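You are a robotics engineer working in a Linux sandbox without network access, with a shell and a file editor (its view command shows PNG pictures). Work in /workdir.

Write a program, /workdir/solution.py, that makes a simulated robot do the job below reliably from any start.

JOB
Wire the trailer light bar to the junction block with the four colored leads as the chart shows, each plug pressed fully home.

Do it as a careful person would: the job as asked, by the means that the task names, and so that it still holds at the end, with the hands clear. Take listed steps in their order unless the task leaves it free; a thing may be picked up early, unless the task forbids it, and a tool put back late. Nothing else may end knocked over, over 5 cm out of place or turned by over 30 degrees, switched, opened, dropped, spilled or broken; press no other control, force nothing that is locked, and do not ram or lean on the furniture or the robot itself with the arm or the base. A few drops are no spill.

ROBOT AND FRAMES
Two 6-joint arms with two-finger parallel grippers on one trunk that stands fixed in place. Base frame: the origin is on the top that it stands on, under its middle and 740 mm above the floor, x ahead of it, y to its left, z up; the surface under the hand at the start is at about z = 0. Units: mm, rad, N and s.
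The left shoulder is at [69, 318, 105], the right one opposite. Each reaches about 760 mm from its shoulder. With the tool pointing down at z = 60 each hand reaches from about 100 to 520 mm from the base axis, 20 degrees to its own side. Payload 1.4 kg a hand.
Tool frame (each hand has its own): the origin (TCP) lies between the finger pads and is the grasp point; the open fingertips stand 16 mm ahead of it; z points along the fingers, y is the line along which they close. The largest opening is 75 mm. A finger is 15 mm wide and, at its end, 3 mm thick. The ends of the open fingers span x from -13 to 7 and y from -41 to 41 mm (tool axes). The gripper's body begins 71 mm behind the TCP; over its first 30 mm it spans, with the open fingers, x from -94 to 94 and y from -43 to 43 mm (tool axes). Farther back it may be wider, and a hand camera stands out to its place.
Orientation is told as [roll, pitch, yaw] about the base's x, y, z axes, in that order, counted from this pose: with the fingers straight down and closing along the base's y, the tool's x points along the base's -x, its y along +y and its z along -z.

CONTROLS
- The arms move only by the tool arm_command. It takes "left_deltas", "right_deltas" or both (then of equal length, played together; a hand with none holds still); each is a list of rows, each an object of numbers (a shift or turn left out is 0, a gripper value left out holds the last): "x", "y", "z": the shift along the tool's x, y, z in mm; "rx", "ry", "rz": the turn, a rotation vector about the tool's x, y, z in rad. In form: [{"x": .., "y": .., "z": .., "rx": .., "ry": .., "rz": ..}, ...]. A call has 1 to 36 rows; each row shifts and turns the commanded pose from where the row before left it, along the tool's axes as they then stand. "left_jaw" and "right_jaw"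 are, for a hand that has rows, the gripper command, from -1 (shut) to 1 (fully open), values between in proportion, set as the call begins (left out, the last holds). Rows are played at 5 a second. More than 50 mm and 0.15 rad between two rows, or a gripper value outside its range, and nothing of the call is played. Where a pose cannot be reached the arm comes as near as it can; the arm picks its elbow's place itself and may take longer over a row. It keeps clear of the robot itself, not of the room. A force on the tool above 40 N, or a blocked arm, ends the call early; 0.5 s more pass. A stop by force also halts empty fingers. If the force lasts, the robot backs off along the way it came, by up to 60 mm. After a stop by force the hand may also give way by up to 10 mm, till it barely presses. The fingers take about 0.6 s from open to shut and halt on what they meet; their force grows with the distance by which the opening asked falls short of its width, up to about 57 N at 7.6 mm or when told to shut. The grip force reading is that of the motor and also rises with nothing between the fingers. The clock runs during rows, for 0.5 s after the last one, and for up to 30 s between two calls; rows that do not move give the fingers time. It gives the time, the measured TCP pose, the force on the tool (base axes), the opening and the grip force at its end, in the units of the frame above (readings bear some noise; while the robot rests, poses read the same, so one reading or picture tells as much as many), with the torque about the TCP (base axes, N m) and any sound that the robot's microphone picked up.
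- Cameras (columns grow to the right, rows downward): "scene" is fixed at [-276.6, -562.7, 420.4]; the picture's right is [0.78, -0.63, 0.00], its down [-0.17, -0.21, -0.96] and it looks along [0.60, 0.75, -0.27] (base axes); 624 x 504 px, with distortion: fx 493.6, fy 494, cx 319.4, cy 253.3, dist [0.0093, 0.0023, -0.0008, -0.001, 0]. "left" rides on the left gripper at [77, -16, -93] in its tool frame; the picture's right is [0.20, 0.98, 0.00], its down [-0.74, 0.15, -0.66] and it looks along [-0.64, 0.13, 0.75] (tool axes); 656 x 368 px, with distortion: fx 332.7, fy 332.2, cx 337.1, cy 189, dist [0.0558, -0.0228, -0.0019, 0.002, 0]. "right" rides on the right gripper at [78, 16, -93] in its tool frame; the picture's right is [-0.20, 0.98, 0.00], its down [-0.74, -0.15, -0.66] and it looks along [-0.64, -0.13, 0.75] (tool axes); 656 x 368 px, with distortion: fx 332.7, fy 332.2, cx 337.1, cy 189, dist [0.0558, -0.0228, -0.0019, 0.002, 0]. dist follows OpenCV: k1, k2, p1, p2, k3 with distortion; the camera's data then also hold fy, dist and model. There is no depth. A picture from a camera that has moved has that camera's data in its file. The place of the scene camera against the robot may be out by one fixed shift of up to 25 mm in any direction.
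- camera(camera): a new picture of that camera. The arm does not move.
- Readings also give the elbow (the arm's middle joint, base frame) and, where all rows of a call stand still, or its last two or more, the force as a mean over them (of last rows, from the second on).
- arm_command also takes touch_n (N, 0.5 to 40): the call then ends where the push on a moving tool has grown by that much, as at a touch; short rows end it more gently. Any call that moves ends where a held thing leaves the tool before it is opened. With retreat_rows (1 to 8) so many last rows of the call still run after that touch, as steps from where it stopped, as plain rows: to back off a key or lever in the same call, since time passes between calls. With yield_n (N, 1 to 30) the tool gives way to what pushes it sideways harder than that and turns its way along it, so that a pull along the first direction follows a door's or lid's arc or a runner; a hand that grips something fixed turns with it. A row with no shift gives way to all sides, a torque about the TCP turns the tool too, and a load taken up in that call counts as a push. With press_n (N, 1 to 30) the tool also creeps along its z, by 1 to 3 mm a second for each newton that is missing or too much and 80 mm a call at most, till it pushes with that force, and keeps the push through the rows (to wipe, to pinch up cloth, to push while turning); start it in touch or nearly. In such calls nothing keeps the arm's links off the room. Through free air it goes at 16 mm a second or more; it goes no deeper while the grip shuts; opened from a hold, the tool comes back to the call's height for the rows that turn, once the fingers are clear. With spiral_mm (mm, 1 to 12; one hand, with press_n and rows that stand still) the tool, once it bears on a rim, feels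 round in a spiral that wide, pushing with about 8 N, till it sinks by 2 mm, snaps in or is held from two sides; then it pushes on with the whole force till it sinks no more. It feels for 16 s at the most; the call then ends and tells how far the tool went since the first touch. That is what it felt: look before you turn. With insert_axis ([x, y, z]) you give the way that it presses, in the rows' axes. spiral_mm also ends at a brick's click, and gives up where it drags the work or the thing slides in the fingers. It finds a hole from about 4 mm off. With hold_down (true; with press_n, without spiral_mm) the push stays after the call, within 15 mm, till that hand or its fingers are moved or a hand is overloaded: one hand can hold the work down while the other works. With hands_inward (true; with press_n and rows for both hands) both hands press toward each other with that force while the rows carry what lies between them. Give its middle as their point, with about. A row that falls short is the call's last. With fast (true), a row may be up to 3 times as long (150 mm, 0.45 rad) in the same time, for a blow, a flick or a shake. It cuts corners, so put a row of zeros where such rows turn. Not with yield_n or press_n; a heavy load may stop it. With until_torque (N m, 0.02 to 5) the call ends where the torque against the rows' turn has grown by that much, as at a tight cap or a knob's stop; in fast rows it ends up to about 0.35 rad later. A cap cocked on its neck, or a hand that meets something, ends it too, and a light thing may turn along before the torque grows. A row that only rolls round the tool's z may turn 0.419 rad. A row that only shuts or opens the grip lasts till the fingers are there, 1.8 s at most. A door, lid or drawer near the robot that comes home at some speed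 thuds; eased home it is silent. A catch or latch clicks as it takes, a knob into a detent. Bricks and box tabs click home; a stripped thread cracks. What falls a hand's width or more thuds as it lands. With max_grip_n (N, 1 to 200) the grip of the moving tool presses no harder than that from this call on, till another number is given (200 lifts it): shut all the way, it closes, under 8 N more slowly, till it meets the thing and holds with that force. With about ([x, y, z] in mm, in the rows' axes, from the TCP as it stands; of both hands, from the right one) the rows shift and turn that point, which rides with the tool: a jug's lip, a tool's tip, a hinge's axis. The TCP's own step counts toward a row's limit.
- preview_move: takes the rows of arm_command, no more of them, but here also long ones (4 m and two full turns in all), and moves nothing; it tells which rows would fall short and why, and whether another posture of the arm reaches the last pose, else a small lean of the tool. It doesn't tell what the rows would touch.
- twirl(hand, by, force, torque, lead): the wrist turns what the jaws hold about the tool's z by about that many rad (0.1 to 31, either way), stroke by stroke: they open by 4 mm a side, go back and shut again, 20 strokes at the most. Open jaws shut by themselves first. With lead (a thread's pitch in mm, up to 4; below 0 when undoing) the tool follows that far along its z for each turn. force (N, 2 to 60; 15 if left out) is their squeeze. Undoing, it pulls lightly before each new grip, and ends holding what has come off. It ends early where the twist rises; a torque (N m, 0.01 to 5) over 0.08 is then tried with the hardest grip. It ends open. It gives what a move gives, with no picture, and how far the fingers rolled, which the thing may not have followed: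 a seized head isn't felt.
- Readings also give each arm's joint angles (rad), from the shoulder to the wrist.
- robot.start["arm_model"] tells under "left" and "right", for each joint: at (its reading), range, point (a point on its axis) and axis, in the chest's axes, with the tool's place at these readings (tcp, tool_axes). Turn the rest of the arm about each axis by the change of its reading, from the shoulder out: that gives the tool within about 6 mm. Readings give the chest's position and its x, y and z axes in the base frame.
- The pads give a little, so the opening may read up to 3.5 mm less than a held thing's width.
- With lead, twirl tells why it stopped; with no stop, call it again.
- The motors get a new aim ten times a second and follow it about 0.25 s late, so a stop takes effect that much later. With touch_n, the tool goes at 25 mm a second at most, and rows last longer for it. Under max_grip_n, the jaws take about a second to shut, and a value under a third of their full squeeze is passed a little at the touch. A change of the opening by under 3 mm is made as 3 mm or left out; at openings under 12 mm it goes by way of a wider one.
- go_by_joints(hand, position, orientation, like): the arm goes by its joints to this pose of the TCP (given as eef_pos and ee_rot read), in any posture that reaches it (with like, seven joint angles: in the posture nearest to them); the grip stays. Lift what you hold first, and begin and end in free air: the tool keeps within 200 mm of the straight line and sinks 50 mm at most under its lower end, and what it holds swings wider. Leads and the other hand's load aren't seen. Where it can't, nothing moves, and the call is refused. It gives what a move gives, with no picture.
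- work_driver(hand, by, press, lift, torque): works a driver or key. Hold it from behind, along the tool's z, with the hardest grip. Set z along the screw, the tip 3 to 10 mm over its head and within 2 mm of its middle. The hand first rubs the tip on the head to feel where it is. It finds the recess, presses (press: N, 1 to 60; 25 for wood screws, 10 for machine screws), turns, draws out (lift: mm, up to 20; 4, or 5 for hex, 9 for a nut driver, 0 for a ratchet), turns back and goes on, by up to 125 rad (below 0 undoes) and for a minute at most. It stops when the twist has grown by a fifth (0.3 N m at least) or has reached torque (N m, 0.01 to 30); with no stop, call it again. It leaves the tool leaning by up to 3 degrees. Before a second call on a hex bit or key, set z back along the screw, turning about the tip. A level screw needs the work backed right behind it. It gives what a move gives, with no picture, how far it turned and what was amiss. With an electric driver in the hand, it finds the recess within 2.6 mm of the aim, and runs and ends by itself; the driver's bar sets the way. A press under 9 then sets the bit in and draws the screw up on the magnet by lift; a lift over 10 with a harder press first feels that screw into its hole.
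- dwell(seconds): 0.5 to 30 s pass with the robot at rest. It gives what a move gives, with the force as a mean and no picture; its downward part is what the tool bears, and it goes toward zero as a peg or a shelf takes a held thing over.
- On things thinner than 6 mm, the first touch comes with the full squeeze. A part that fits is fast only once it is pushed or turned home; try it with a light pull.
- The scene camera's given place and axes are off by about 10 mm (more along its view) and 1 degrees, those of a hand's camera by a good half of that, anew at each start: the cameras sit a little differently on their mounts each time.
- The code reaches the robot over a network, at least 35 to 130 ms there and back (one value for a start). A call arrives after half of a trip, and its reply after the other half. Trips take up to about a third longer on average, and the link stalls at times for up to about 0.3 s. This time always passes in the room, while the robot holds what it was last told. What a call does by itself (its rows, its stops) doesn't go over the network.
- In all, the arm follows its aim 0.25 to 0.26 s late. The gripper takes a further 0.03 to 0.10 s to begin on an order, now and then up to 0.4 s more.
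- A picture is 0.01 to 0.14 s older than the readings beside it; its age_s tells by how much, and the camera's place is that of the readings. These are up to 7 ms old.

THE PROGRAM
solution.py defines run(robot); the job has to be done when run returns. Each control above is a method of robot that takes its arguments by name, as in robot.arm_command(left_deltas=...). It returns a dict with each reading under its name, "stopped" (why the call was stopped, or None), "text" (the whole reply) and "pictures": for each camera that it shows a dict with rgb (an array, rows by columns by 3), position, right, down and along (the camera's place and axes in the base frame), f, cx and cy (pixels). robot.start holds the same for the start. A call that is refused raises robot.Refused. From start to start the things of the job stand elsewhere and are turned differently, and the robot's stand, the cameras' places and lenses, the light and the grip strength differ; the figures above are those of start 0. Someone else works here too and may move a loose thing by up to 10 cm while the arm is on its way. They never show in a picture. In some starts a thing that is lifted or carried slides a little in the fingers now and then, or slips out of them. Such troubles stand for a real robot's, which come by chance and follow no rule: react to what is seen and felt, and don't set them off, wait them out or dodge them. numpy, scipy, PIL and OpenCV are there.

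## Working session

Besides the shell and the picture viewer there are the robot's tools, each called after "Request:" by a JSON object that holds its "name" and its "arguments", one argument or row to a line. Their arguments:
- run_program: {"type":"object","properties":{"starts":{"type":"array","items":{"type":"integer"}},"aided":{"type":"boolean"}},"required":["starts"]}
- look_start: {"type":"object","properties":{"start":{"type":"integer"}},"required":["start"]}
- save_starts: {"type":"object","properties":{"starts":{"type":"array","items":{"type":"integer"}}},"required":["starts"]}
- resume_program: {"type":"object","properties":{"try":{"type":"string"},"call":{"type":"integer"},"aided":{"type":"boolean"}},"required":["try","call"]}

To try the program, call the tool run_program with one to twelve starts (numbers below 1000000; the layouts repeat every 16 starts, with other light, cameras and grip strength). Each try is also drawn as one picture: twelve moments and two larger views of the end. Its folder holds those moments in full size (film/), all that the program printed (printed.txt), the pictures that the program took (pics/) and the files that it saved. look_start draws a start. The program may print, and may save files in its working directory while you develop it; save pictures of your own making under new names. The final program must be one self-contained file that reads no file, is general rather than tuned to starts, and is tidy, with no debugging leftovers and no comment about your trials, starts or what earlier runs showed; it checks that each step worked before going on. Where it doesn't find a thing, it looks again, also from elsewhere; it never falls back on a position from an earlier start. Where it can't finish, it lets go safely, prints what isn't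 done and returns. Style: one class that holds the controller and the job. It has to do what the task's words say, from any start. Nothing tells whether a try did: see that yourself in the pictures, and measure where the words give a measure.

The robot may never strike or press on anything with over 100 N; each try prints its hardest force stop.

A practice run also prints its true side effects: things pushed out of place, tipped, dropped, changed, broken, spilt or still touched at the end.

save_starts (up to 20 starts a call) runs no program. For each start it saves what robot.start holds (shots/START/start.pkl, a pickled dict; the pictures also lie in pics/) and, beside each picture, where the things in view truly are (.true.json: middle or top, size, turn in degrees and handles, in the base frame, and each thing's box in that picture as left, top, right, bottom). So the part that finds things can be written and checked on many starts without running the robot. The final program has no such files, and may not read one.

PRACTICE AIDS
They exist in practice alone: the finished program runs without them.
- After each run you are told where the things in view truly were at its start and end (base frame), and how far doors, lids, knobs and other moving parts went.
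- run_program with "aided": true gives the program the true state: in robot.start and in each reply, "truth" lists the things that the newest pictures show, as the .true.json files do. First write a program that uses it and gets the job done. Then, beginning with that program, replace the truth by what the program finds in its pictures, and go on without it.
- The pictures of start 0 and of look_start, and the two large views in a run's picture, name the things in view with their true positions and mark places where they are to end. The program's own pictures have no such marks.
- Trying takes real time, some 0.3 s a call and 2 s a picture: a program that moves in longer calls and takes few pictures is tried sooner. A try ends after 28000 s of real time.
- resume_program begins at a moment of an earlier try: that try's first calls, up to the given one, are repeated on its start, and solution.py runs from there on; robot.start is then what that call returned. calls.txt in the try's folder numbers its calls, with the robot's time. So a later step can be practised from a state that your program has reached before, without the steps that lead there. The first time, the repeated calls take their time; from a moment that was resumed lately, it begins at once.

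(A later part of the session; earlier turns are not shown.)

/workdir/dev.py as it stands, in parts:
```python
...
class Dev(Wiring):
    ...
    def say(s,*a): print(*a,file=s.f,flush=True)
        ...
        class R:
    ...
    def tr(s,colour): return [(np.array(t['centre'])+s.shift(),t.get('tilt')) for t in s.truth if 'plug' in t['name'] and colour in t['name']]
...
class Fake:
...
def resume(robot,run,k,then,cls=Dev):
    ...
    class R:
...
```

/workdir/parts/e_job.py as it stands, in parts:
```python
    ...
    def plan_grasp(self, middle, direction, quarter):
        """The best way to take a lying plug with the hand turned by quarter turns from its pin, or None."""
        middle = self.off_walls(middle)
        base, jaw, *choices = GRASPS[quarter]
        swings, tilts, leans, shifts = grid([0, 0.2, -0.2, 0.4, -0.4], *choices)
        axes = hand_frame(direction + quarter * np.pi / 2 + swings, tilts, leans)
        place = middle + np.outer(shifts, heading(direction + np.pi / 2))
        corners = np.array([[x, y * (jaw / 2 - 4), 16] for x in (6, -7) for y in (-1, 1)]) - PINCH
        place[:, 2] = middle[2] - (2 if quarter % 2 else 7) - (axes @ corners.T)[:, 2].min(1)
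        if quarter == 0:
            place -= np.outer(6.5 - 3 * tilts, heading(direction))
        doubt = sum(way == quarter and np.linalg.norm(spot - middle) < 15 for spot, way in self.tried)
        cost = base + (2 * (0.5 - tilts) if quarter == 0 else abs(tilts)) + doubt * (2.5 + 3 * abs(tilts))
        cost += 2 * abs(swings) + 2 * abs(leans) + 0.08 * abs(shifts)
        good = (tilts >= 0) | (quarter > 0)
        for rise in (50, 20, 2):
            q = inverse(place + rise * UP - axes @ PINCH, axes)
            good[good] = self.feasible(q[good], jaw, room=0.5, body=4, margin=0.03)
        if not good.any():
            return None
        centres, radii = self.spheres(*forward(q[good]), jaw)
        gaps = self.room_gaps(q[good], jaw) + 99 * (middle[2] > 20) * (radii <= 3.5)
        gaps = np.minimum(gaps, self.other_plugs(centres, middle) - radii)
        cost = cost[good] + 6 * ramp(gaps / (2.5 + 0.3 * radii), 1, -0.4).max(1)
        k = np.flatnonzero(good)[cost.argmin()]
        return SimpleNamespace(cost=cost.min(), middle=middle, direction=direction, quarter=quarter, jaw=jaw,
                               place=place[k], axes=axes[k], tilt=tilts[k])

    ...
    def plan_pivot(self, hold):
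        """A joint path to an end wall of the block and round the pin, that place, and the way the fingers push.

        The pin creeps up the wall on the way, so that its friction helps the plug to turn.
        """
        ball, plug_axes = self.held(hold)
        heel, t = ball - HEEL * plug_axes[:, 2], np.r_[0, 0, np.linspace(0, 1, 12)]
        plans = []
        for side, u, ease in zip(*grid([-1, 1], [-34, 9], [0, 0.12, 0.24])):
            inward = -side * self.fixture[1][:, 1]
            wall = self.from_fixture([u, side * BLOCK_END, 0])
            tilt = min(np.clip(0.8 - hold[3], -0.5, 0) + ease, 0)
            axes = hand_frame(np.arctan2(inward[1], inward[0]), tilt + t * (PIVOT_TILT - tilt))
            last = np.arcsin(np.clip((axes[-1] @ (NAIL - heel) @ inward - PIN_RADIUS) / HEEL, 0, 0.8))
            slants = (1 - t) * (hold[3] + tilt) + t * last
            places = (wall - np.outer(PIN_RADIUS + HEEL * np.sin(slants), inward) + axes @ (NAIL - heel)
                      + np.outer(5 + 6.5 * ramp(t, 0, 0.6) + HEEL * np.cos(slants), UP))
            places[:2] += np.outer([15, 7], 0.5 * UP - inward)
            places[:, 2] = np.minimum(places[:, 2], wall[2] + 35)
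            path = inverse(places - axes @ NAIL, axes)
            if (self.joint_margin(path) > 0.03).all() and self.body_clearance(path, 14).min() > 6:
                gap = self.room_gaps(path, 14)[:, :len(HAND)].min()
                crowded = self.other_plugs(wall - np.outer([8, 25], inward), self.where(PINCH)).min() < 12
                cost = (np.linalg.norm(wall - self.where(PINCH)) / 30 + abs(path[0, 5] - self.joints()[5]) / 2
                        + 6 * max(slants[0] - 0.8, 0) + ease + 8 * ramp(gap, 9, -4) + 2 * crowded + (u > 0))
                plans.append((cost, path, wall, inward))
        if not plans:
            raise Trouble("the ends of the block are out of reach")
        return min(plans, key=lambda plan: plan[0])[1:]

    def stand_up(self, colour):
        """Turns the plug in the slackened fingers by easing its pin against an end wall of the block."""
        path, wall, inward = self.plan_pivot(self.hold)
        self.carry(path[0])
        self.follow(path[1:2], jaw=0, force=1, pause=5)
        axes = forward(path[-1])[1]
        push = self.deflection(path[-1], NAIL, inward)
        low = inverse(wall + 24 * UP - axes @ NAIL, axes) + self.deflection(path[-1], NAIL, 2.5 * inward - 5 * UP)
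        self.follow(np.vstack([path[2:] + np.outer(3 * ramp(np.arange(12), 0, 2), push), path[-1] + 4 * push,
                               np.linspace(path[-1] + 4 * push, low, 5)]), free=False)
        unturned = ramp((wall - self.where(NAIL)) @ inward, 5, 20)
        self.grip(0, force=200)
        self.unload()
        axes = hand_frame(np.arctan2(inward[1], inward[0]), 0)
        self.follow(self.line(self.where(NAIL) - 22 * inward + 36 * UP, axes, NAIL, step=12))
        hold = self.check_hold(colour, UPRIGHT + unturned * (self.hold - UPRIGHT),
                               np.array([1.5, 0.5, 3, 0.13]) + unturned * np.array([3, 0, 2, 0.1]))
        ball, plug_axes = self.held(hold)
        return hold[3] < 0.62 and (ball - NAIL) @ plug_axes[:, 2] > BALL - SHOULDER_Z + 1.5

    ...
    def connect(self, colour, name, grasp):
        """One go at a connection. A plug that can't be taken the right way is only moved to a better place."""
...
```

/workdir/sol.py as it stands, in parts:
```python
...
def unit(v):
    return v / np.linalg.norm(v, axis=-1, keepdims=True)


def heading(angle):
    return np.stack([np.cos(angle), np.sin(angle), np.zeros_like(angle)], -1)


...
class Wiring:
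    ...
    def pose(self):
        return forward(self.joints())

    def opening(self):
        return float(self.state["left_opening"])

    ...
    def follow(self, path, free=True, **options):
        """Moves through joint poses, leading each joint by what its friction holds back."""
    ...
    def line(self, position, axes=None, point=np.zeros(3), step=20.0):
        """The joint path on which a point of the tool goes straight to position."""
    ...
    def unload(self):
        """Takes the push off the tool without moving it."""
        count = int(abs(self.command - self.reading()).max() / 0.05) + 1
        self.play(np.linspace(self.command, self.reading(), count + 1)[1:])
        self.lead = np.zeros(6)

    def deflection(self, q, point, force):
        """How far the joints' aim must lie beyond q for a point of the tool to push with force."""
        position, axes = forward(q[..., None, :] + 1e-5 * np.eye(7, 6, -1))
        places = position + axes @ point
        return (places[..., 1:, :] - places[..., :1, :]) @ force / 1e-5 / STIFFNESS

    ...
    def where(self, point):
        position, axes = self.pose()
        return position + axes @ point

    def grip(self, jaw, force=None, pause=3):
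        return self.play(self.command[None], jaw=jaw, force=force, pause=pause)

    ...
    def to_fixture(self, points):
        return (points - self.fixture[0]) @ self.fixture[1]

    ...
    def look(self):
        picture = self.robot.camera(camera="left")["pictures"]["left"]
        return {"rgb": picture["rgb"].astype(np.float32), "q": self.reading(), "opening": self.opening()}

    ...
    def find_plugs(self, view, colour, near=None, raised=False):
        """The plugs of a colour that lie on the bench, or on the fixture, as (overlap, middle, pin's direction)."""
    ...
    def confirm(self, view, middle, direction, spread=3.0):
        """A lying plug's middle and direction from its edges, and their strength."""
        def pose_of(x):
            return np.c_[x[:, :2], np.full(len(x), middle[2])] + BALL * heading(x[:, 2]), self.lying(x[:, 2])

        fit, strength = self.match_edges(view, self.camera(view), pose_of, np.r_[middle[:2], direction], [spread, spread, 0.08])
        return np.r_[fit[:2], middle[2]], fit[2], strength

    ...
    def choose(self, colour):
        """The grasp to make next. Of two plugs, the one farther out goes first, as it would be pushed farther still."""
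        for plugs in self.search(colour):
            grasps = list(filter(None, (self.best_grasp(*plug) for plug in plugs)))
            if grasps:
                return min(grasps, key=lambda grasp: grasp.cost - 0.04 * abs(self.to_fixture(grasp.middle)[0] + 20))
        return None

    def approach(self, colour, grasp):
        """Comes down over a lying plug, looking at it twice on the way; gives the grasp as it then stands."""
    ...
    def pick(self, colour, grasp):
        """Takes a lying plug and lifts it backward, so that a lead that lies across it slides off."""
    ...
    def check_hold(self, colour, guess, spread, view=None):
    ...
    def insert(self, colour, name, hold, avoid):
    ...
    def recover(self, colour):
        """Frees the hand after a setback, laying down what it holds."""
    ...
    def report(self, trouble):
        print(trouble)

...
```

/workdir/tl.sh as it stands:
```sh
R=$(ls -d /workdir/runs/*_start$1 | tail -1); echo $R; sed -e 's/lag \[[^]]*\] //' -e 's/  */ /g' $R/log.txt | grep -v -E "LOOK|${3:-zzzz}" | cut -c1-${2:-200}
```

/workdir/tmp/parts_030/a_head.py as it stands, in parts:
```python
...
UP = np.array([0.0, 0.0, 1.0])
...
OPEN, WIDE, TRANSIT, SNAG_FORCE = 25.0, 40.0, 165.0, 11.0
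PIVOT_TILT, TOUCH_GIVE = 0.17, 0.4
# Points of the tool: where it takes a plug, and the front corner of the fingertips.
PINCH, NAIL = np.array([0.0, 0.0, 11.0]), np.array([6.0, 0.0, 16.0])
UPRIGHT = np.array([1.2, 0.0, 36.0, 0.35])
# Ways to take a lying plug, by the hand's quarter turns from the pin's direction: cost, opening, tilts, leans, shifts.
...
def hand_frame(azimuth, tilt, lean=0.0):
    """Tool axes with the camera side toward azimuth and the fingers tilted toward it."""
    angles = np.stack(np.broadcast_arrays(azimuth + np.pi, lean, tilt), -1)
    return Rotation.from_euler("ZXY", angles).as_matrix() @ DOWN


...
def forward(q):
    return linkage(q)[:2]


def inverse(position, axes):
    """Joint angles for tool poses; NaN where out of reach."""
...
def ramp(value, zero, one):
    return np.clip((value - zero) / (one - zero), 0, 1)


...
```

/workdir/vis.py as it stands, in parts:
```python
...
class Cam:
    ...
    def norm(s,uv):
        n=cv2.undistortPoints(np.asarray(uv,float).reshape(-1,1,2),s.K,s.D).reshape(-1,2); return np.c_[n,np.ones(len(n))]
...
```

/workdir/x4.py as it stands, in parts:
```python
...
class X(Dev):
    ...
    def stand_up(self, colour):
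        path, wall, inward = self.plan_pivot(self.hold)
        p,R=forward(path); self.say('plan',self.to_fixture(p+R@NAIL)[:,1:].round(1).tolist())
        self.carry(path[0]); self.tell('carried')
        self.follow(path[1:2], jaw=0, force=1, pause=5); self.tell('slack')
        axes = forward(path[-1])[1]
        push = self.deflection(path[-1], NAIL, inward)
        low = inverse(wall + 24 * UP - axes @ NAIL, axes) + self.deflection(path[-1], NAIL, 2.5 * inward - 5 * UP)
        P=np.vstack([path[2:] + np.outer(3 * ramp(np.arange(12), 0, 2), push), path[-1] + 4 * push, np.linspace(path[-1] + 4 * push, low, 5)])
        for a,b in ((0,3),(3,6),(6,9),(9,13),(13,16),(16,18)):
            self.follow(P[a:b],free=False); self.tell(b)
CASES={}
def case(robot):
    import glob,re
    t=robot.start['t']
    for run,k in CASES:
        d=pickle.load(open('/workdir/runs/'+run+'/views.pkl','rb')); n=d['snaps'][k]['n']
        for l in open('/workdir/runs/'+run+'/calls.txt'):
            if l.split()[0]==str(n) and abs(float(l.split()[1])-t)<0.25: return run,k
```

Request:
{"name": "resume_program", "arguments": {
  "try": "030_start27",
  "call": 176,
  "aided": true
}}

```text
start 27: the program crashed; ended at 319 s after 0 calls; force stops 0; side effects: bar lead brown a is still touched; picture: runs/032_start27/film.png
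truly, at the start (base frame, mm): white lamp lead middle [133.0, -25.0, 3.0]; brown lamp lead middle [167.0, 485.0, 3.0]; brown bullet plug middle [117.0, 362.0, 7.0], turned -79.0 degrees; brown bullet plug middle [158.0, 352.0, 7.0], turned 40.0 degrees; yellow lamp lead middle [245.0, 547.0, 3.0]; yellow bullet plug middle [258.0, 414.0, 7.0], turned 71.0 degrees; yellow bullet plug middle [298.0, 426.0, 7.0], turned -168.0 degrees; green lamp lead middle [311.0, -58.0, 3.0]; green bullet plug middle [295.0, 58.0, 7.0], turned 173.0 degrees; green bullet plug middle [333.0, 75.0, 7.0], turned 31.0 degrees
truly, at the end (base frame, mm): white lamp lead middle [133.0, -25.0, 3.0]; white bullet plug middle [142.0, 107.0, 7.0], turned 149.0 degrees; brown lamp lead middle [277.0, 397.0, 59.0]; brown bullet plug middle [143.0, 360.0, 63.0], turned 123.0 degrees; brown bullet plug middle [258.0, 293.0, 54.0], turned -139.0 degrees; yellow lamp lead middle [312.0, 383.0, 59.0]; yellow bullet plug middle [416.0, 420.0, 54.0], turned -114.0 degrees; green lamp lead middle [311.0, -58.0, 3.0]; green bullet plug middle [295.0, 58.0, 7.0], turned 173.0 degrees; green bullet plug middle [333.0, 75.0, 7.0], turned 31.0 degrees; light bar chart middle [583.0, 253.0, 133.0], turned -87.0 degrees
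Traceback (most recent call last):
  File "solution.py", line 5, in run
    def run(robot): resume(robot,*case(robot),lambda w,c:w.stand_up(c),X)
                    ~~~~~~^^^^^^^^^^^^^^^^^^^^^^^^^^^^^^^^^^^^^^^^^^^^^^^
TypeError: Value after * must be an iterable, not NoneType
```

Request:
{"name": "resume_program", "arguments": {
  "try": "030_start24",
  "call": 171,
  "aided": true
}}

```text
start 24: the program ran to its end; ended at 333 s after 19 calls; force stops 0; side effects: none; picture: runs/033_start24/film.png
truly, at the start (base frame, mm): white lamp lead middle [188.0, 39.0, 4.0]; white bullet plug middle [115.0, 152.0, 7.0], turned 55.0 degrees; white bullet plug middle [155.0, 165.0, 7.0], turned 42.0 degrees; brown lamp lead middle [226.0, 568.0, 3.0]; brown bullet plug middle [171.0, 448.0, 7.0], turned 135.0 degrees; brown bullet plug middle [211.0, 436.0, 7.0], turned 27.0 degrees; yellow lamp lead middle [321.0, 575.0, 3.0]; yellow bullet plug middle [268.0, 461.0, 7.0], turned 53.0 degrees; yellow bullet plug middle [305.0, 440.0, 7.0], turned 96.0 degrees; green lamp lead middle [255.0, 24.0, 3.0]; green bullet plug middle [292.0, 152.0, 7.0], turned 40.0 degrees; green bullet plug middle [329.0, 134.0, 7.0], turned 144.0 degrees
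truly, at the end (base frame, mm): white lamp lead middle [188.0, 39.0, 4.0]; white bullet plug middle [115.0, 152.0, 7.0], turned 55.0 degrees; white bullet plug middle [155.0, 165.0, 7.0], turned 42.0 degrees; brown lamp lead middle [311.0, 380.0, 63.0]; brown bullet plug middle [258.0, 293.0, 55.0], turned 127.0 degrees; brown bullet plug middle [211.0, 389.0, 9.0], turned -35.0 degrees; yellow lamp lead middle [297.0, 384.0, 61.0]; yellow bullet plug middle [258.0, 247.0, 54.0], turned -150.0 degrees; yellow bullet plug middle [416.0, 420.0, 54.0], turned -114.0 degrees; green lamp lead middle [255.0, 24.0, 3.0]; green bullet plug middle [292.0, 152.0, 7.0], turned 40.0 degrees; green bullet plug middle [329.0, 134.0, 7.0], turned 144.0 degrees; light bar chart middle [603.0, 380.0, 133.0], turned -90.0 degrees
```

```bash
cd /workdir; for s in 27 24; do sh tl.sh $s 330 "^ \."; done
```

```text
/workdir/runs/032_start27
/workdir/runs/033_start24
 PIVOT [-34. 93. 0.] slant 60
plan [[124.6, 22.9], [116.6, 18.9], [109.6, 15.4], [108.3, 18.6], [107.0, 21.7], [105.7, 24.8], [104.2, 27.8], [102.7, 30.7], [101.2, 33.6], [99.6, 35.0], [98.0, 35.0], [96.4, 35.0], [94.7, 35.0], [93.0, 35.0]]
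 TELL carried c [ 6. 1.1 15.6] phi 57 hand tilt -14 a 71 nail [-34.4 125.1 22.6] plug [-35.5 125. 23. ] o 13.6 13.6 F [-0.1, 0.0, 0.6]
 TELL slack c [ 4.9 1.5 15.1] phi 57 hand tilt -15 a 72 nail [-33.9 117.1 17.8] plug [-35.5 118. 19. ] o 13.9 5.7 F [1.2, 0.8, 0.5]
 TELL 3 c [-1.1 -0.2 19.7] phi 39 hand tilt -9 a 48 nail [-37.7 103.3 21.5] plug [-37.5 111. 19. ] o 13.9 4.3 F [-1.5, 1.4, 1.0]
 TELL 6 c [-5. -0. 22.2] phi 29 hand tilt -2 a 31 nail [-39.5 96.8 30.7] plug [-39.5 108. 25. ] o 13.9 4.0 F [-0.8, -1.1, -1.0]
 TELL 9 c [-6.9 0.3 22.9] phi 30 hand tilt 4 a 26 nail [-39.1 95.5 33.7] plug [-39.5 108. 26. ] o 13.9 4.0 F [-0.6, 1.6, -1.9]
 TELL 13 c [-8.6 0.7 23.1] phi 30 hand tilt 9 a 21 nail [-37.7 94.7 34.3] plug [-38.5 108. 25. ] o 13.9 4.5 F [-0.3, 5.2, 1.8]
 TELL 16 c [-8.3 0.5 21.8] phi 32 hand tilt 9 a 23 nail [-37.9 95.7 29. ] plug [-38.5 109. 21. ] o 13.9 4.0 F [1.4, 2.0, 4.8]
 TELL 18 c [-17.3 8.6 21.4] phi 90 hand tilt 9 a 81 nail [-39.7 96.8 17.5] plug [-48.5 119. 9. ] o 0.0 29.5 F [0.2, -0.6, -0.2]
real time 60 calls 141 band [3. 7.504 8.683 9.686 9.383 8.067]sed: can't read /workdir/runs/032_start27/log.txt: No such file or directory
```

```bash
cd /workdir; grep -m2 SNAP runs/030_start24/log.txt; cat >> x4.py <<'E'
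class Y(X):
    extra=0
    def plan_grasp(s,middle,direction,quarter):
        g=super().plan_grasp(middle,direction,quarter)
        if g is not None and quarter==0: g.place=g.place-s.extra*heading(direction)
        return g
    def trial(s,colour,extra):
        s.extra=extra; s.say('=== TRIAL',colour,extra)
        try:
            s.pick(colour,s.choose(colour))
            s.check_hold(colour, s.hold + [0, 0, 1, 0], [3.5, 0.5, 1.5, 0.07])
            s.stand_up(colour); s.finish(colour)
        except Trouble as t: s.report(t)
        s.recover(colour)
    def finish(s,colour):
        s.grip(0, force=200); s.unload(); R=s.pose()[1]; inward=unit(R[:,0]*[1,1,0])
        s.follow(s.line(s.where(NAIL) - 22 * inward + 36 * UP, R, NAIL, step=12))
        s.check_hold(colour, UPRIGHT, np.array([3, 0.5, 3, 0.2]))
E
cat > solution.py <<'E'
import sys; sys.path.insert(0,'/workdir')
from x4 import *
def go(w,*a):
    for c,e in (('yellow',4),('brown',4),('green',5),('white',5)): w.trial(c,e)
def run(robot): resume(robot,'030_start24',0,go,Y)
E
```

```text
SNAP 0 call 14 connect ['yellow', 'LEFT']
SNAP 1 call 25 stand_up ['yellow']
```

Request:
{"name": "resume_program", "arguments": {
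  "try": "030_start24",
  "call": 14,
  "aided": true
}}

```text
start 24: the program ran to its end; ended at 232 s after 153 calls; force stops 0; side effects: none; picture: runs/034_start24/film.png
truly, at the start (base frame, mm): white lamp lead middle [188.0, 39.0, 4.0]; white bullet plug middle [115.0, 152.0, 7.0], turned 55.0 degrees; white bullet plug middle [155.0, 165.0, 7.0], turned 42.0 degrees; brown lamp lead middle [226.0, 568.0, 3.0]; brown bullet plug middle [171.0, 448.0, 7.0], turned 135.0 degrees; brown bullet plug middle [211.0, 436.0, 7.0], turned 27.0 degrees; yellow lamp lead middle [321.0, 575.0, 3.0]; yellow bullet plug middle [268.0, 461.0, 7.0], turned 53.0 degrees; yellow bullet plug middle [305.0, 440.0, 7.0], turned 96.0 degrees; green lamp lead middle [255.0, 24.0, 3.0]; green bullet plug middle [292.0, 152.0, 7.0], turned 40.0 degrees; green bullet plug middle [329.0, 134.0, 7.0], turned 144.0 degrees
truly, at the end (base frame, mm): white lamp lead middle [226.0, -12.0, 6.0]; white bullet plug middle [236.0, 110.0, 9.0], turned -103.0 degrees; white bullet plug middle [173.0, 112.0, 7.0], turned 29.0 degrees; brown lamp lead middle [178.0, 519.0, 5.0]; brown bullet plug middle [160.0, 360.0, 8.0], turned -92.0 degrees; yellow lamp lead middle [224.0, 538.0, 6.0]; yellow bullet plug middle [256.0, 420.0, 8.0], turned -90.0 degrees; green lamp lead middle [244.0, 24.0, 4.0]; green bullet plug middle [290.0, 151.0, 7.0], turned -108.0 degrees; green bullet plug middle [197.0, 139.0, 9.0], turned -65.0 degrees
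```

```bash
cd /workdir; sh tl.sh 24 150 "^ \.|find|SNAP|^plan|PICK|carried|LAID"
```

```text
/workdir/runs/034_start24
=== TRIAL yellow 4
GRASP q 0 cost 1.0 tilt 0.0 lean 0.0 off [ 5.1 9.2 -2. ]
 HOLD 3 [30.8 0.1 9.9] 91 edge 0.44 c [ 9.3 0.1 10.2] tilt 91 truth [11.3 -0.6 9.3] 90
 PIVOT [-34. 93. 0.] slant 62
 TELL slack c [10.4 1.1 8.5] phi 61 hand tilt -29 a 90 nail [-34.4 127.4 14.6] plug [-35.5 120. 19. ] o 13.9 5.2 F [-0.4, -0.2, -1.6]
 TELL 3 c [ 7.7 1. 12.2] phi 50 hand tilt -22 a 72 nail [-36.6 117. 17.1] plug [-37.5 114. 20. ] o 13.9 4.0 F [-1.5, -0.1, -1.4]
 TELL 6 c [ 3.3 0.7 17.9] phi 29 hand tilt -10 a 39 nail [-38.8 105. 26.4] plug [-39.5 108. 25. ] o 13.9 4.1 F [-0.2, -0.5, -1.3]
 TELL 9 c [-2.6 -0.1 21.3] phi 24 hand tilt 0 a 24 nail [-38.4 98.4 34.3] plug [-38.5 107. 29. ] o 13.9 4.0 F [-1.9, -0.3, -1.0]
 TELL 13 c [-7.4 1. 21.7] phi 23 hand tilt 9 a 14 nail [-36.4 94.7 34.7] plug [-37.5 107. 27. ] o 13.9 4.5 F [-1.7, 7.1, 3.2]
 TELL 16 c [-6.2 1. 21.5] phi 24 hand tilt 9 a 15 nail [-36.4 95.7 29.3] plug [-37.5 107. 22. ] o 13.9 4.6 F [1.9, 2.9, 6.5]
 TELL 18 c [-8.5 0.3 15.2] phi 37 hand tilt 9 a 28 nail [-36.2 95.6 21.4] plug [-36.5 110. 20. ] o 13.9 4.1 F [-1.2, 3.8, 5.2]
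 HOLD 12 [ 0.7 0.4 35.8] 28 edge 0.54 c [-9.5 0.4 16.8] tilt 37 truth [-8. -0.2 15.6] 37
=== TRIAL brown 4
GRASP q 0 cost 0.0 tilt 0.5 lean 0.0 off [2.5 8.6 0.7]
 HOLD 16 [24.1 -0.2 26.5] 63 edge 0.51 c [ 5. -0.2 16.6] tilt 91 truth [ 4.9 -2. 18. ] 93
 PIVOT [-34. 93. 0.] slant 46
 TELL slack c [ 7.8 1. 15.6] phi 48 hand tilt -17 a 65 nail [-34.5 116.9 23.2] plug [-35.5 115. 23. ] o 13.9 5.1 F [-0.1, -0.8, -1.1]
 TELL 3 c [ 0.1 -0. 21.2] phi 29 hand tilt -11 a 40 nail [-38.4 101.3 25. ] plug [-38.5 108. 21. ] o 13.9 4.7 F [0.7, 0.9, -0.6]
 TELL 6 c [-3.8 0.2 22.6] phi 20 hand tilt -3 a 23 nail [-39.2 96.9 31. ] plug [-39.5 107. 25. ] o 13.9 4.0 F [-0.5, -0.1, -1.8]
 TELL 9 c [-5.5 0.6 23. ] phi 21 hand tilt 3 a 18 nail [-38.7 95.8 33.6] plug [-39.5 107. 26. ] o 13.9 4.2 F [-1.4, 0.4, -1.0]
 TELL 13 c [-7.5 0.9 22.9] phi 22 hand tilt 9 a 13 nail [-37.6 94.7 33.9] plug [-38.5 107. 25. ] o 13.9 4.6 F [-1.4, 6.0, 2.1]
 TELL 16 c [-6.8 1.1 22.2] phi 23 hand tilt 9 a 14 nail [-37.2 95.4 30. ] plug [-38.5 107. 22. ] o 13.9 5.3 F [0.3, 4.2, 6.9]
 TELL 18 c [-10. 0.5 16.7] phi 42 hand tilt 9 a 33 nail [-37.1 96.3 21.1] plug [-37.5 112. 18. ] o 13.9 4.3 F [-0.6, 2.2, 4.9]
 HOLD 25 [ 1.2 -0.2 35.3] 32 edge 0.59 c [-10.2 -0.2 17.1] tilt 40 truth [-8.5 -0.8 17.1] 42
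=== TRIAL green 5
GRASP q 0 cost 0.0 tilt 0.5 lean 0.0 off [-4.4 -9. 0.7]
 HOLD 29 [24.4 -0.2 28.3] 53 edge 0.62 c [ 7.2 -0.2 15.4] tilt 82 truth [ 7.8 -1. 17.5] 90
 PIVOT [-34. -93. 0.] slant 46
 TELL slack c [ 9.6 -1.5 16.2] phi 54 hand tilt -8 a 62 nail [ -33. -118.5 21.7] plug [ -34.5 -115. 21. ] o 13.9 5.7 F [2.0, -1.4, -0.1]
 TELL 3 c [ 1.9 -1.7 19.7] phi 32 hand tilt -3 a 35 nail [ -33.8 -104.6 24.5] plug [ -35.5 -109. 21. ] o 13.9 5.6 F [-1.4, 0.0, -0.9]
 TELL 6 c [-3.8 -1.1 22.3] phi 19 hand tilt 1 a 18 nail [-35.4 -96.3 30.5] plug [ -36.5 -106. 24. ] o 13.9 4.4 F [-0.9, -0.2, -1.4]
 TELL 9 c [-4.8 -1.5 23. ] phi 20 hand tilt 6 a 14 nail [-34.9 -95.9 34. ] plug [ -36.5 -106. 26. ] o 13.9 4.4 F [-1.8, 0.0, -2.3]
 TELL 13 c [-7.5 -2.2 23. ] phi 21 hand tilt 9 a 12 nail [-34.3 -94.7 34. ] plug [ -36.5 -107. 25. ] o 13.9 4.7 F [-0.9, -5.2, 1.5]
 TELL 16 c [-6.3 -1.6 22. ] phi 24 hand tilt 9 a 15 nail [-34.8 -95.7 29.8] plug [ -36.5 -107. 22. ] o 13.9 5.0 F [1.6, -4.1, 5.9]
 TELL 18 c [-10.2 -1.4 16.5] phi 42 hand tilt 9 a 33 nail [-35.2 -96.1 20.9] plug [ -36.5 -112. 18. ] o 13.9 3.9 F [-0.1, -3.1, 4.4]
 HOLD 38 [ 1.3 0.3 34.7] 33 edge 0.6 c [-10.4 0.3 16.6] tilt 42 truth [-8.9 0.2 17.1] 43
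=== TRIAL white 5
GRASP q 0 cost 0.0 tilt 0.5 lean 0.0 off [ 4.6 -8.9 0.7]
 HOLD 42 [23.8 -0.2 26.8] 58 edge 0.65 c [ 5.6 -0.2 15.3] tilt 86 truth [ 5.6 0. 17.2] 90
 PIVOT [-34. -93. 0.] slant 46
 TELL slack c [ 8. -1.4 15. ] phi 50 hand tilt -12 a 62 nail [ -34.1 -118.2 22.5] plug [ -35.5 -116. 23. ] o 13.9 5.7 F [0.1, -0.3, 1.0]
 TELL 3 c [ 0.4 -0.8 19.8] phi 30 hand tilt -7 a 37 nail [ -35.7 -101.9 24.1] plug [ -36.5 -108. 21. ] o 13.9 4.7 F [-0.2, -0.7, -1.2]
 TELL 6 c [-4.4 -0.3 22. ] phi 21 hand tilt 0 a 21 nail [-36.1 -96.6 28.9] plug [ -36.5 -107. 23. ] o 13.9 4.4 F [-0.3, -0.2, -3.1]
 TELL 9 c [-5.8 -0.8 22.3] phi 22 hand tilt 4 a 18 nail [-35.6 -95.7 34.1] plug [ -36.5 -107. 27. ] o 13.9 3.9 F [-0.8, 0.4, -0.8]
 TELL 13 c [-7.2 -1.9 22.5] phi 23 hand tilt 9 a 14 nail [-34.7 -95. 34.4] plug [ -36.5 -107. 26. ] o 13.9 4.7 F [0.6, -5.7, 1.8]
 TELL 16 c [-6.6 -1.4 21.4] phi 23 hand tilt 9 a 14 nail [-35. -95.4 29.3] plug [ -36.5 -107. 22. ] o 13.9 4.6 F [0.0, -2.3, 6.1]
 TELL 18 c [-9.8 -1.3 16.2] phi 43 hand tilt 9 a 34 nail [-35.3 -96.4 20.6] plug [ -36.5 -112. 18. ] o 13.9 3.8 F [0.5, -2.7, 4.8]
 HOLD 51 [ 1.7 0.3 34.3] 34 edge 0.6 c [-10.4 0.3 16.5] tilt 43 truth [-8.5 0.5 16.4] 43
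real time 422 calls 106 band [ 4.998 11.005 11.315 9.317 8.162 7.967]
```

```bash
cd /workdir; python - <<'E'
p='parts/e_job.py'; s=open(p).read()
s=s.replace("np.outer(6.5 - 3 * tilts, heading(direction))","np.outer(10.5 - 3 * tilts, heading(direction))")
s=s.replace("tilt + t * (PIVOT_TILT - tilt))","(1 - t) * tilt)")
s=s.replace('''        axes = forward(path[-1])[1]
        push = self.deflection(path[-1], NAIL, inward)
        low = inverse(wall + 24 * UP - axes @ NAIL, axes) + self.deflection(path[-1], NAIL, 2.5 * inward - 5 * UP)
        self.follow(np.vstack([path[2:] + np.outer(3 * ramp(np.arange(12), 0, 2), push), path[-1] + 4 * push,
                               np.linspace(path[-1] + 4 * push, low, 5)]), free=False)
''','''        push = self.deflection(path[-1], NAIL, inward)
        self.follow(path[2:] + np.outer(2.5 * ramp(np.arange(12), 0, 2), push), free=False)
''')
s=s.replace('''        axes = hand_frame(np.arctan2(inward[1], inward[0]), 0)
        self.follow(self.line(self.where(NAIL) - 22 * inward + 36 * UP, axes, NAIL, step=12))
''','''        self.follow(self.line(self.where(NAIL) - 22 * inward + 30 * UP, None, NAIL, step=12))
''')
open(p,'w').write(s)
p='parts/a_head.py'; s=open(p).read()
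s=s.replace("PIVOT_TILT, TOUCH_GIVE = 0.17, 0.4","TOUCH_GIVE = 0.4").replace("UPRIGHT = np.array([1.2, 0.0, 36.0, 0.35])","UPRIGHT = np.array([2.5, 0.0, 41.5, 0.38])")
open(p,'w').write(s)
E
sh build.sh; cat > x5.py <<'E'
import x4
from x4 import *
class Z(Dev):
    tell=X.tell
    def close_on(s,axes):
        s.grip(0,force=14,pause=5); s.tell('closed')
    def check_hold(s,colour,guess,spread,view=None):
        import sol; f=sol.FLAT; sol.FLAT=30 if guess[3]>0.75 else f
        try: return super().check_hold(colour,guess,spread,view)
        finally: sol.FLAT=f
def go(w,colour,name,*a):
    import sol; sol.ORDER=((colour,name),); 
    try: w.connect(colour,name,w.choose(colour))
    except Trouble as t: w.report(t)
E
cat > solution.py <<'E'
import sys; sys.path.insert(0,'/workdir')
from x5 import *
x4.CASES=[('030_start27',9),('030_start27',3),('030_start26',3),('030_start28',3),('030_start30',3),('030_start31',3)]
def run(robot): resume(robot,*case(robot),go,Z)
E
sed -i 's/<0.25: return/<0.6: return/' x4.py; grep -h "SNAP 3 " runs/030_start{26,27,28,30,31}/log.txt
```

```text
SNAP 3 call 50 connect ['yellow', '3']
SNAP 3 call 53 connect ['yellow', '3']
SNAP 3 call 49 connect ['yellow', '3']
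SNAP 3 call 51 connect ['yellow', '3']
SNAP 3 call 52 connect ['yellow', '3']
```

Request:
{"name": "resume_program", "arguments": {
  "try": "030_start27",
  "call": 129,
  "aided": true
}}

```text
start 27: the program ran to its end; ended at 280 s after 30 calls; force stops 0; side effects: none; picture: runs/035_start27/film.png
truly, at the start (base frame, mm): white lamp lead middle [133.0, -25.0, 3.0]; brown lamp lead middle [167.0, 485.0, 3.0]; brown bullet plug middle [117.0, 362.0, 7.0], turned -79.0 degrees; brown bullet plug middle [158.0, 352.0, 7.0], turned 40.0 degrees; yellow lamp lead middle [245.0, 547.0, 3.0]; yellow bullet plug middle [258.0, 414.0, 7.0], turned 71.0 degrees; yellow bullet plug middle [298.0, 426.0, 7.0], turned -168.0 degrees; green lamp lead middle [311.0, -58.0, 3.0]; green bullet plug middle [295.0, 58.0, 7.0], turned 173.0 degrees; green bullet plug middle [333.0, 75.0, 7.0], turned 31.0 degrees
truly, at the end (base frame, mm): white lamp lead middle [133.0, -25.0, 3.0]; white bullet plug middle [142.0, 107.0, 7.0], turned 149.0 degrees; brown lamp lead middle [317.0, 402.0, 72.0]; brown bullet plug middle [196.0, 408.0, 9.0], turned 115.0 degrees; brown bullet plug middle [258.0, 293.0, 54.0], turned -139.0 degrees; yellow lamp lead middle [310.0, 382.0, 60.0]; yellow bullet plug middle [258.0, 247.0, 54.0], turned -150.0 degrees; yellow bullet plug middle [416.0, 420.0, 54.0], turned -114.0 degrees; green lamp lead middle [311.0, -58.0, 3.0]; green bullet plug middle [295.0, 58.0, 7.0], turned 173.0 degrees; green bullet plug middle [333.0, 75.0, 7.0], turned 31.0 degrees; light bar chart middle [583.0, 253.0, 133.0], turned -87.0 degrees
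```

```bash
cd /workdir; sh tl.sh 27 150 "travel|find|SNAP|^plan|PICK|carried|LAID|rise|probe<"
```

```text
/workdir/runs/035_start27
GRASP q 0 cost 0.6 tilt 0.5 lean -0.3 off [8.1 3.8 2.9]
 . 1 pick<pick t 261.3 p [141.8 365. 37.3] F [-0.1, -0.8, 2.2] o 24.9 0.0 
 . 4 pick<pick t 262.6 p [140.5 367. 22.6] F [2.1, 0.9, 7.1] o 24.9 0.0 
 . 1 grip<close_on t 265.0 p [139.5 366.8 21.6] F [0.5, -0.5, 3.4] o 16.2 13.7 
 TELL closed c [ 5.3 -0.7 17. ] phi 90 hand tilt 28 a 62 nail [-141.8 89.2 10. ] plug [-141.3 88.3 9. ] o 16.2 13.7 F [0.5, -0.5, 3.4]
 . 4 pick<pick t 266.5 p [164.9 375.8 56.2] F [-1.1, -1.4, -0.8] o 16.2 13.7 
 HOLD 8 [24.8 -0.4 28. ] 57 edge 0.43 c [ 6.8 -0.4 16.2] tilt 85 truth [ 6.2 1. 17.5] 89
 PIVOT [-34. 93. 0.] slant 46
 . 1 stand_up<stand_up t 274.5 p [236.7 392. 41.7] F [0.4, 0.7, 0.1] o 16.8 6.1 
 . 12 stand_up<stand_up t 276.9 p [231.7 370. 49.7] F [0.7, 1.1, -2.3] o 0.0 0.1 ['stopped in row 8 (left hand): the held thing left the tool; the com
 . 1 grip<stand_up t 278.3 p [231.9 371.3 49.5] F [-0.8, 0.3, -0.4] o 0.0 0.1 
 . 1 unload<stand_up t 279.0 p [231.9 371.4 49.5] F [0.0, 0.2, -0.6] o 0.0 0.1 
 . 4 stand_up<stand_up t 280.4 p [231.3 393.1 78.8] F [-1.3, -1.8, -1.3] o 0.0 0.0 
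TROUBLE the brown plug slipped out
real time 73 calls 123 band [4.58 8.419 8.053 8.772 7.826 6.756]
```

```bash
cd /workdir; cat > x5.py <<'E'
import x4
from x4 import *
class Z(Dev):
    def tell(s,tag):
        s.look(); p,R=s.pose(); T=sorted(s.tr(''),key=lambda t:np.linalg.norm(t[0]-p))
        if T: s.say('  TELL',tag,'c',(R.T@(T[0][0]-p)).round(1),'phi',T[0][1],'pinch z',s.where(PINCH)[2].round(1),'plug',s.to_fixture(T[0][0]).round(1),'o',s.opening(),s.state['left_gripper_force'],'F',s.state['left_ft_force'][2])
    def square(s,colour,grasp,lift,force,push):
        s.say('=== lift',lift,'force',force,'push',push)
        grasp=s.approach2(colour,grasp); place,axes=grasp.place,grasp.axes
        s.follow(s.line(place + 15 * UP, axes, PINCH))
        s.follow(s.line(place - 2.5 * UP, axes, PINCH, step=6), free=False)
        floor=s.where(PINCH)
        s.grip(0,force=14,pause=5); s.tell('closed')
        s.grip(OPEN, pause=1)
        s.follow(s.line(floor + lift * UP, axes, PINCH, step=2))
        s.grip(0, force=force, pause=5 if force>8 else 10); s.tell('lifted')
        s.push(floor, axes, PINCH, push, rows=6); s.tell('pushed')
        if force>8: s.grip(0,force=1,pause=3)
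        s.unload(); s.grip(0, force=14); s.tell('end')
        s.grip(OPEN, pause=1)
        s.follow(s.line(floor + 22 * UP, axes, PINCH))
        return grasp
    def approach2(s,colour,g):
        if s.where(PINCH)[2]>60: return s.approach(colour,g)
        view=s.look(); plugs=s.find_plugs(view,colour,near=g.middle)
        m,d=plugs[0][1:] if plugs else s.confirm(view,g.middle,g.direction)[:2]
        return s.plan_grasp(m,d,0)
def go(w,colour,name,*a):
    g=w.choose(colour)
    for v in ((3,1,13),(3,12,15),(4.5,1,13),(4.5,12,15)): g=w.square(colour,g,*v)
E
```

```text
(no output)
```

Request:
{"name": "resume_program", "arguments": {
  "try": "030_start27",
  "call": 129,
  "aided": true
}}

```text
start 27: the program ran to its end; ended at 332 s after 80 calls; force stops 0; side effects: none; picture: runs/036_start27/film.png
truly, at the start (base frame, mm): white lamp lead middle [133.0, -25.0, 3.0]; brown lamp lead middle [167.0, 485.0, 3.0]; brown bullet plug middle [117.0, 362.0, 7.0], turned -79.0 degrees; brown bullet plug middle [158.0, 352.0, 7.0], turned 40.0 degrees; yellow lamp lead middle [245.0, 547.0, 3.0]; yellow bullet plug middle [258.0, 414.0, 7.0], turned 71.0 degrees; yellow bullet plug middle [298.0, 426.0, 7.0], turned -168.0 degrees; green lamp lead middle [311.0, -58.0, 3.0]; green bullet plug middle [295.0, 58.0, 7.0], turned 173.0 degrees; green bullet plug middle [333.0, 75.0, 7.0], turned 31.0 degrees
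truly, at the end (base frame, mm): white lamp lead middle [133.0, -25.0, 3.0]; white bullet plug middle [142.0, 107.0, 7.0], turned 149.0 degrees; brown lamp lead middle [265.0, 391.0, 46.0]; brown bullet plug middle [122.0, 341.0, 9.0], turned 117.0 degrees; brown bullet plug middle [258.0, 293.0, 54.0], turned -139.0 degrees; yellow lamp lead middle [312.0, 383.0, 58.0]; yellow bullet plug middle [416.0, 420.0, 54.0], turned -113.0 degrees; green lamp lead middle [311.0, -58.0, 3.0]; green bullet plug middle [295.0, 58.0, 7.0], turned 173.0 degrees; green bullet plug middle [333.0, 75.0, 7.0], turned 31.0 degrees
```

Request:
{"name": "resume_program", "arguments": {
  "try": "030_start26",
  "call": 50,
  "aided": true
}}

```text
start 26: the program ran to its end; ended at 183 s after 71 calls; force stops 0; side effects: none; picture: runs/037_start26/film.png
truly, at the start (base frame, mm): white lamp lead middle [71.0, -76.0, 3.0]; white bullet plug middle [136.0, 40.0, 7.0], turned 123.0 degrees; white bullet plug middle [169.0, 13.0, 7.0], turned -8.0 degrees; brown lamp lead middle [196.0, 535.0, 3.0]; brown bullet plug middle [151.0, 410.0, 7.0], turned 140.0 degrees; brown bullet plug middle [192.0, 402.0, 7.0], turned 32.0 degrees; yellow lamp lead middle [325.0, 502.0, 3.0]; yellow bullet plug middle [297.0, 393.0, 7.0], turned -15.0 degrees; yellow bullet plug middle [331.0, 369.0, 7.0], turned 120.0 degrees; green lamp lead middle [311.0, -78.0, 3.0]; green bullet plug middle [284.0, 52.0, 7.0], turned 165.0 degrees; green bullet plug middle [326.0, 54.0, 7.0], turned 34.0 degrees; light bar chart middle [554.0, 221.0, 133.0], turned -89.0 degrees
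truly, at the end (base frame, mm): white lamp lead middle [71.0, -76.0, 3.0]; white bullet plug middle [136.0, 40.0, 7.0], turned 123.0 degrees; white bullet plug middle [169.0, 13.0, 7.0], turned -8.0 degrees; brown lamp lead middle [196.0, 535.0, 3.0]; brown bullet plug middle [151.0, 410.0, 7.0], turned 139.0 degrees; brown bullet plug middle [192.0, 402.0, 7.0], turned 70.0 degrees; yellow lamp lead middle [374.0, 453.0, 71.0]; yellow bullet plug middle [416.0, 370.0, 54.0], turned -116.0 degrees; yellow bullet plug middle [297.0, 360.0, 8.0], turned -65.0 degrees; green lamp lead middle [311.0, -78.0, 3.0]; green bullet plug middle [284.0, 52.0, 7.0], turned 165.0 degrees; green bullet plug middle [326.0, 54.0, 7.0], turned 34.0 degrees; light bar chart middle [554.0, 221.0, 133.0], turned -89.0 degrees
```

Request:
{"name": "resume_program", "arguments": {
  "try": "030_start28",
  "call": 49,
  "aided": true
}}

```text
start 28: the program ran to its end; ended at 184 s after 71 calls; force stops 0; side effects: none; picture: runs/038_start28/film.png
truly, at the start (base frame, mm): white lamp lead middle [188.0, 25.0, 3.0]; white bullet plug middle [125.0, 141.0, 7.0], turned -179.0 degrees; white bullet plug middle [165.0, 155.0, 7.0], turned 50.0 degrees; brown lamp lead middle [207.0, 509.0, 3.0]; brown bullet plug middle [136.0, 397.0, 7.0], turned 127.0 degrees; brown bullet plug middle [174.0, 380.0, 7.0], turned 19.0 degrees; yellow lamp lead middle [293.0, 541.0, 3.0]; yellow bullet plug middle [275.0, 410.0, 7.0], turned 128.0 degrees; yellow bullet plug middle [317.0, 411.0, 7.0], turned 155.0 degrees; green lamp lead middle [304.0, -65.0, 3.0]; green bullet plug middle [285.0, 64.0, 7.0], turned 115.0 degrees; green bullet plug middle [327.0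, 68.0, 7.0], turned 73.0 degrees
truly, at the end (base frame, mm): white lamp lead middle [188.0, 25.0, 3.0]; white bullet plug middle [125.0, 141.0, 7.0], turned -179.0 degrees; white bullet plug middle [165.0, 155.0, 7.0], turned 50.0 degrees; brown lamp lead middle [207.0, 509.0, 3.0]; brown bullet plug middle [174.0, 380.0, 7.0], turned 54.0 degrees; yellow lamp lead middle [368.0, 513.0, 56.0]; yellow bullet plug middle [280.0, 400.0, 8.0], turned 148.0 degrees; yellow bullet plug middle [416.0, 420.0, 54.0], turned -115.0 degrees; green lamp lead middle [304.0, -65.0, 3.0]; green bullet plug middle [285.0, 64.0, 7.0], turned 115.0 degrees; green bullet plug middle [327.0, 68.0, 7.0], turned 73.0 degrees; light bar chart middle [600.0, 261.0, 133.0], turned -91.0 degrees
```

```bash
cd /workdir; for s in 27 26 28; do sh tl.sh $s 150 "^ \.|find|SNAP|^plan|PICK|carried|LAID|confirm"; done
```

```text
/workdir/runs/036_start27
=== lift 3 force 1 push 13
GRASP q 0 cost 0.6 tilt 0.5 lean -0.3 off [8.2 3.8 2.9]
 TELL closed c [ 5.2 -0.7 17.2] phi 90 pinch z 12.6 plug [-141.3 88.3 9. ] o 16.5 14.5 F 3.6
 TELL lifted c [ 4.9 -0. 28.4] phi 90 pinch z 21.3 plug [-143.3 83.3 8. ] o 11.0 0.4 F 1.3
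 TELL pushed c [ 8.2 -1.6 27.5] phi 91 pinch z 18.7 plug [-143.3 83.3 8. ] o 6.4 1.8 F 17.4
 TELL end c [ 5.6 3.3 29.3] phi 90 pinch z 22.7 plug [-143.3 83.3 8. ] o 0.0 7.4 F 1.6
=== lift 3 force 12 push 15
 TELL closed c [ 4.7 -0.3 16.6] phi 90 pinch z 12.4 plug [-143.3 84.3 9. ] o 16.2 14.9 F 2.6
 TELL lifted c [ 1.5 0.3 19.8] phi 90 pinch z 16.9 plug [-143.3 84.3 9. ] o 16.2 15.0 F -0.2
 TELL pushed c [ 5.8 -3.1 15.1] phi 90 pinch z 9.2 plug [-140.3 87.3 8. ] o 13.3 15.1 F 13.9
 TELL end c [ 3.2 -0.4 16. ] phi 90 pinch z 11.8 plug [-140.3 87.3 8. ] o 13.6 10.6 F -0.9
=== lift 4.5 force 1 push 13
 TELL closed c [ 5.6 -0.4 17.3] phi 90 pinch z 12.5 plug [-143.3 86.3 9. ] o 16.2 12.9 F 3.3
 TELL lifted c [ 3.5 -0.5 26. ] phi 90 pinch z 19.9 plug [-143.3 83.3 8. ] o 13.6 2.4 F -0.4
 TELL pushed c [15.2 -4.1 19. ] phi 94 pinch z 9.4 plug [-142.3 86.3 9. ] o 13.6 2.3 F 14.0
 TELL end c [13.7 -0.3 19.7] phi 95 pinch z 11.6 plug [-143.3 87.3 9. ] o 13.3 14.4 F 0.4
=== lift 4.5 force 12 push 15
 TELL closed c [ 6. 0. 16.8] phi 90 pinch z 12.2 plug [-143.3 86.3 9. ] o 15.7 11.4 F 2.6
 TELL lifted c [-0.9 -2. 29.1] phi 90 pinch z 22.9 plug [-142.3 79.3 7. ] o 0.0 21.9 F -0.2
 TELL pushed c [ 14.8 -17.2 20.4] phi 90 pinch z 6.9 plug [-141.3 82.3 8. ] o 0.0 22.1 F 16.2
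 TELL end c [ 12.2 -15.5 20.6] phi 90 pinch z 9.3 plug [-141.3 82.3 9. ] o 0.0 21.7 F 0.9
real time 157 calls 156 band [5.293 9.732 7.559 9.38 7.914 5.84 ]
/workdir/runs/037_start26
=== lift 3 force 1 push 13
GRASP q 0 cost 1.6 tilt 0.0 lean -0.3 off [8.5 6.2 0.3]
 TELL closed c [13.8 -2.1 11.6] phi 90 pinch z 8.6 plug [ 45.3 138.7 8. ] o 16.5 14.7 F 4.8
 TELL lifted c [15.5 -0. 15.5] phi 90 pinch z 14.0 plug [ 44.3 137.7 9. ] o 16.7 5.4 F -0.8
 TELL pushed c [16. -2.9 11.3] phi 90 pinch z 7.3 plug [ 42.3 141.8 7. ] o 16.3 1.8 F 13.1
 TELL end c [15.7 -1.3 12.3] phi 90 pinch z 8.6 plug [ 42.3 141.8 7. ] o 15.6 12.6 F 0.2
=== lift 3 force 12 push 15
 TELL closed c [15.8 -1.3 9.5] phi 90 pinch z 7.0 plug [ 39.3 142.8 8. ] o 15.4 13.0 F 5.7
 TELL lifted c [16.6 -0.1 14.3] phi 90 pinch z 11.9 plug [ 38.3 141.8 8. ] o 16.1 12.5 F 0.0
 TELL pushed c [16.2 -1.8 8.3] phi 89 pinch z 5.8 plug [ 38.3 144.8 8. ] o 13.4 9.5 F 12.4
 TELL end c [16.9 -2.2 9.5] phi 89 pinch z 6.9 plug [ 38.3 143.8 8. ] o 13.2 13.8 F 0.6
=== lift 4.5 force 1 push 13
 TELL closed c [13.5 -2.7 9.3] phi 91 pinch z 6.6 plug [ 38.3 142.8 8. ] o 15.2 8.6 F 4.5
 TELL lifted c [14.1 -2.6 15.1] phi 90 pinch z 12.4 plug [ 39.3 140.8 8. ] o 16.5 1.4 F 0.4
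 TELL pushed c [15.4 -2.4 7.4] phi 90 pinch z 5.8 plug [ 37.3 143.8 9. ] o 13.6 5.3 F 11.6
 TELL end c [15. -1.9 8.3] phi 90 pinch z 6.7 plug [ 37.3 143.8 9. ] o 13.2 14.0 F -0.3
=== lift 4.5 force 12 push 15
 TELL closed c [13.8 -1.2 8.1] phi 90 pinch z 6.6 plug [ 36.3 144.8 9. ] o 14.3 14.0 F 6.3
 TELL lifted c [15.1 -2. 17.7] phi 90 pinch z 13.9 plug [ 37.3 140.8 7. ] o 13.6 11.6 F 0.5
 TELL pushed c [15.7 -2.5 8.3] phi 90 pinch z 5.7 plug [ 37.3 142.8 8. ] o 13.4 10.2 F 15.3
 TELL end c [15.5 -2. 9.6] phi 90 pinch z 7.0 plug [ 37.3 142.8 8. ] o 13.2 14.4 F 0.5
real time 119 calls 86 band [5.986 9.846 8.433 5.864 8.203 6.744]
/workdir/runs/038_start28
=== lift 3 force 1 push 13
GRASP q 0 cost 0.8 tilt 0.2 lean -0.0 off [ 2.2 10.1 -0.7]
 TELL closed c [10.4 1.1 10.2] phi 90 pinch z 7.7 plug [ 22.6 118.2 9. ] o 16.6 13.2 F 4.9
 TELL lifted c [ 9.3 0.4 14. ] phi 90 pinch z 11.6 plug [ 25.6 116.2 9. ] o 16.4 4.6 F -0.9
 TELL pushed c [13.3 -0.9 10.5] phi 90 pinch z 6.6 plug [ 26.6 117.2 8. ] o 14.9 5.0 F 12.0
 TELL end c [10.4 -0. 11.5] phi 90 pinch z 8.0 plug [ 26.6 118.2 8. ] o 14.5 14.3 F 1.2
=== lift 3 force 12 push 15
 TELL closed c [10.9 -0.3 10.6] phi 90 pinch z 7.9 plug [ 22.6 119.2 9. ] o 16.6 15.4 F 4.3
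 TELL lifted c [10.6 0.2 13.9] phi 90 pinch z 12.2 plug [ 24.6 119.2 10. ] o 16.1 13.5 F 0.1
 TELL pushed c [13.6 -0.5 10. ] phi 90 pinch z 6.2 plug [ 26.6 122.2 8. ] o 15.1 7.9 F 17.5
 TELL end c [11.5 0.4 11.6] phi 90 pinch z 8.0 plug [ 26.6 122.2 8. ] o 14.9 14.3 F 2.2
=== lift 4.5 force 1 push 13
 TELL closed c [12.2 0.6 10.7] phi 90 pinch z 7.8 plug [ 20.6 124.2 9. ] o 16.6 11.7 F 4.5
 TELL lifted c [11.5 0.8 15.5] phi 90 pinch z 13.6 plug [ 22.6 123.2 10. ] o 16.4 5.4 F 0.2
 TELL pushed c [14.9 -0.6 12. ] phi 90 pinch z 7.9 plug [ 25.6 125.2 8. ] o 15.7 0.9 F 13.7
 TELL end c [12.6 0.5 13.5] phi 90 pinch z 9.8 plug [ 25.6 125.2 8. ] o 15.0 11.9 F 0.8
=== lift 4.5 force 12 push 15
 TELL closed c [ 9.5 0.2 10.2] phi 90 pinch z 7.8 plug [ 20.6 128.2 9. ] o 16.6 13.8 F 4.2
 TELL lifted c [ 8.8 0.2 16. ] phi 90 pinch z 13.7 plug [ 22.6 127.2 9. ] o 16.1 13.8 F 0.1
 TELL pushed c [13.2 -0.5 11.1] phi 90 pinch z 6.2 plug [ 22.6 127.2 7. ] o 13.4 10.2 F 13.5
 TELL end c [11.7 -1. 12.9] phi 90 pinch z 8.2 plug [ 22.6 127.2 7. ] o 13.2 14.0 F 1.3
real time 117 calls 84 band [ 5.612 12.628 7.798 6.554 8.368 5.804]
```

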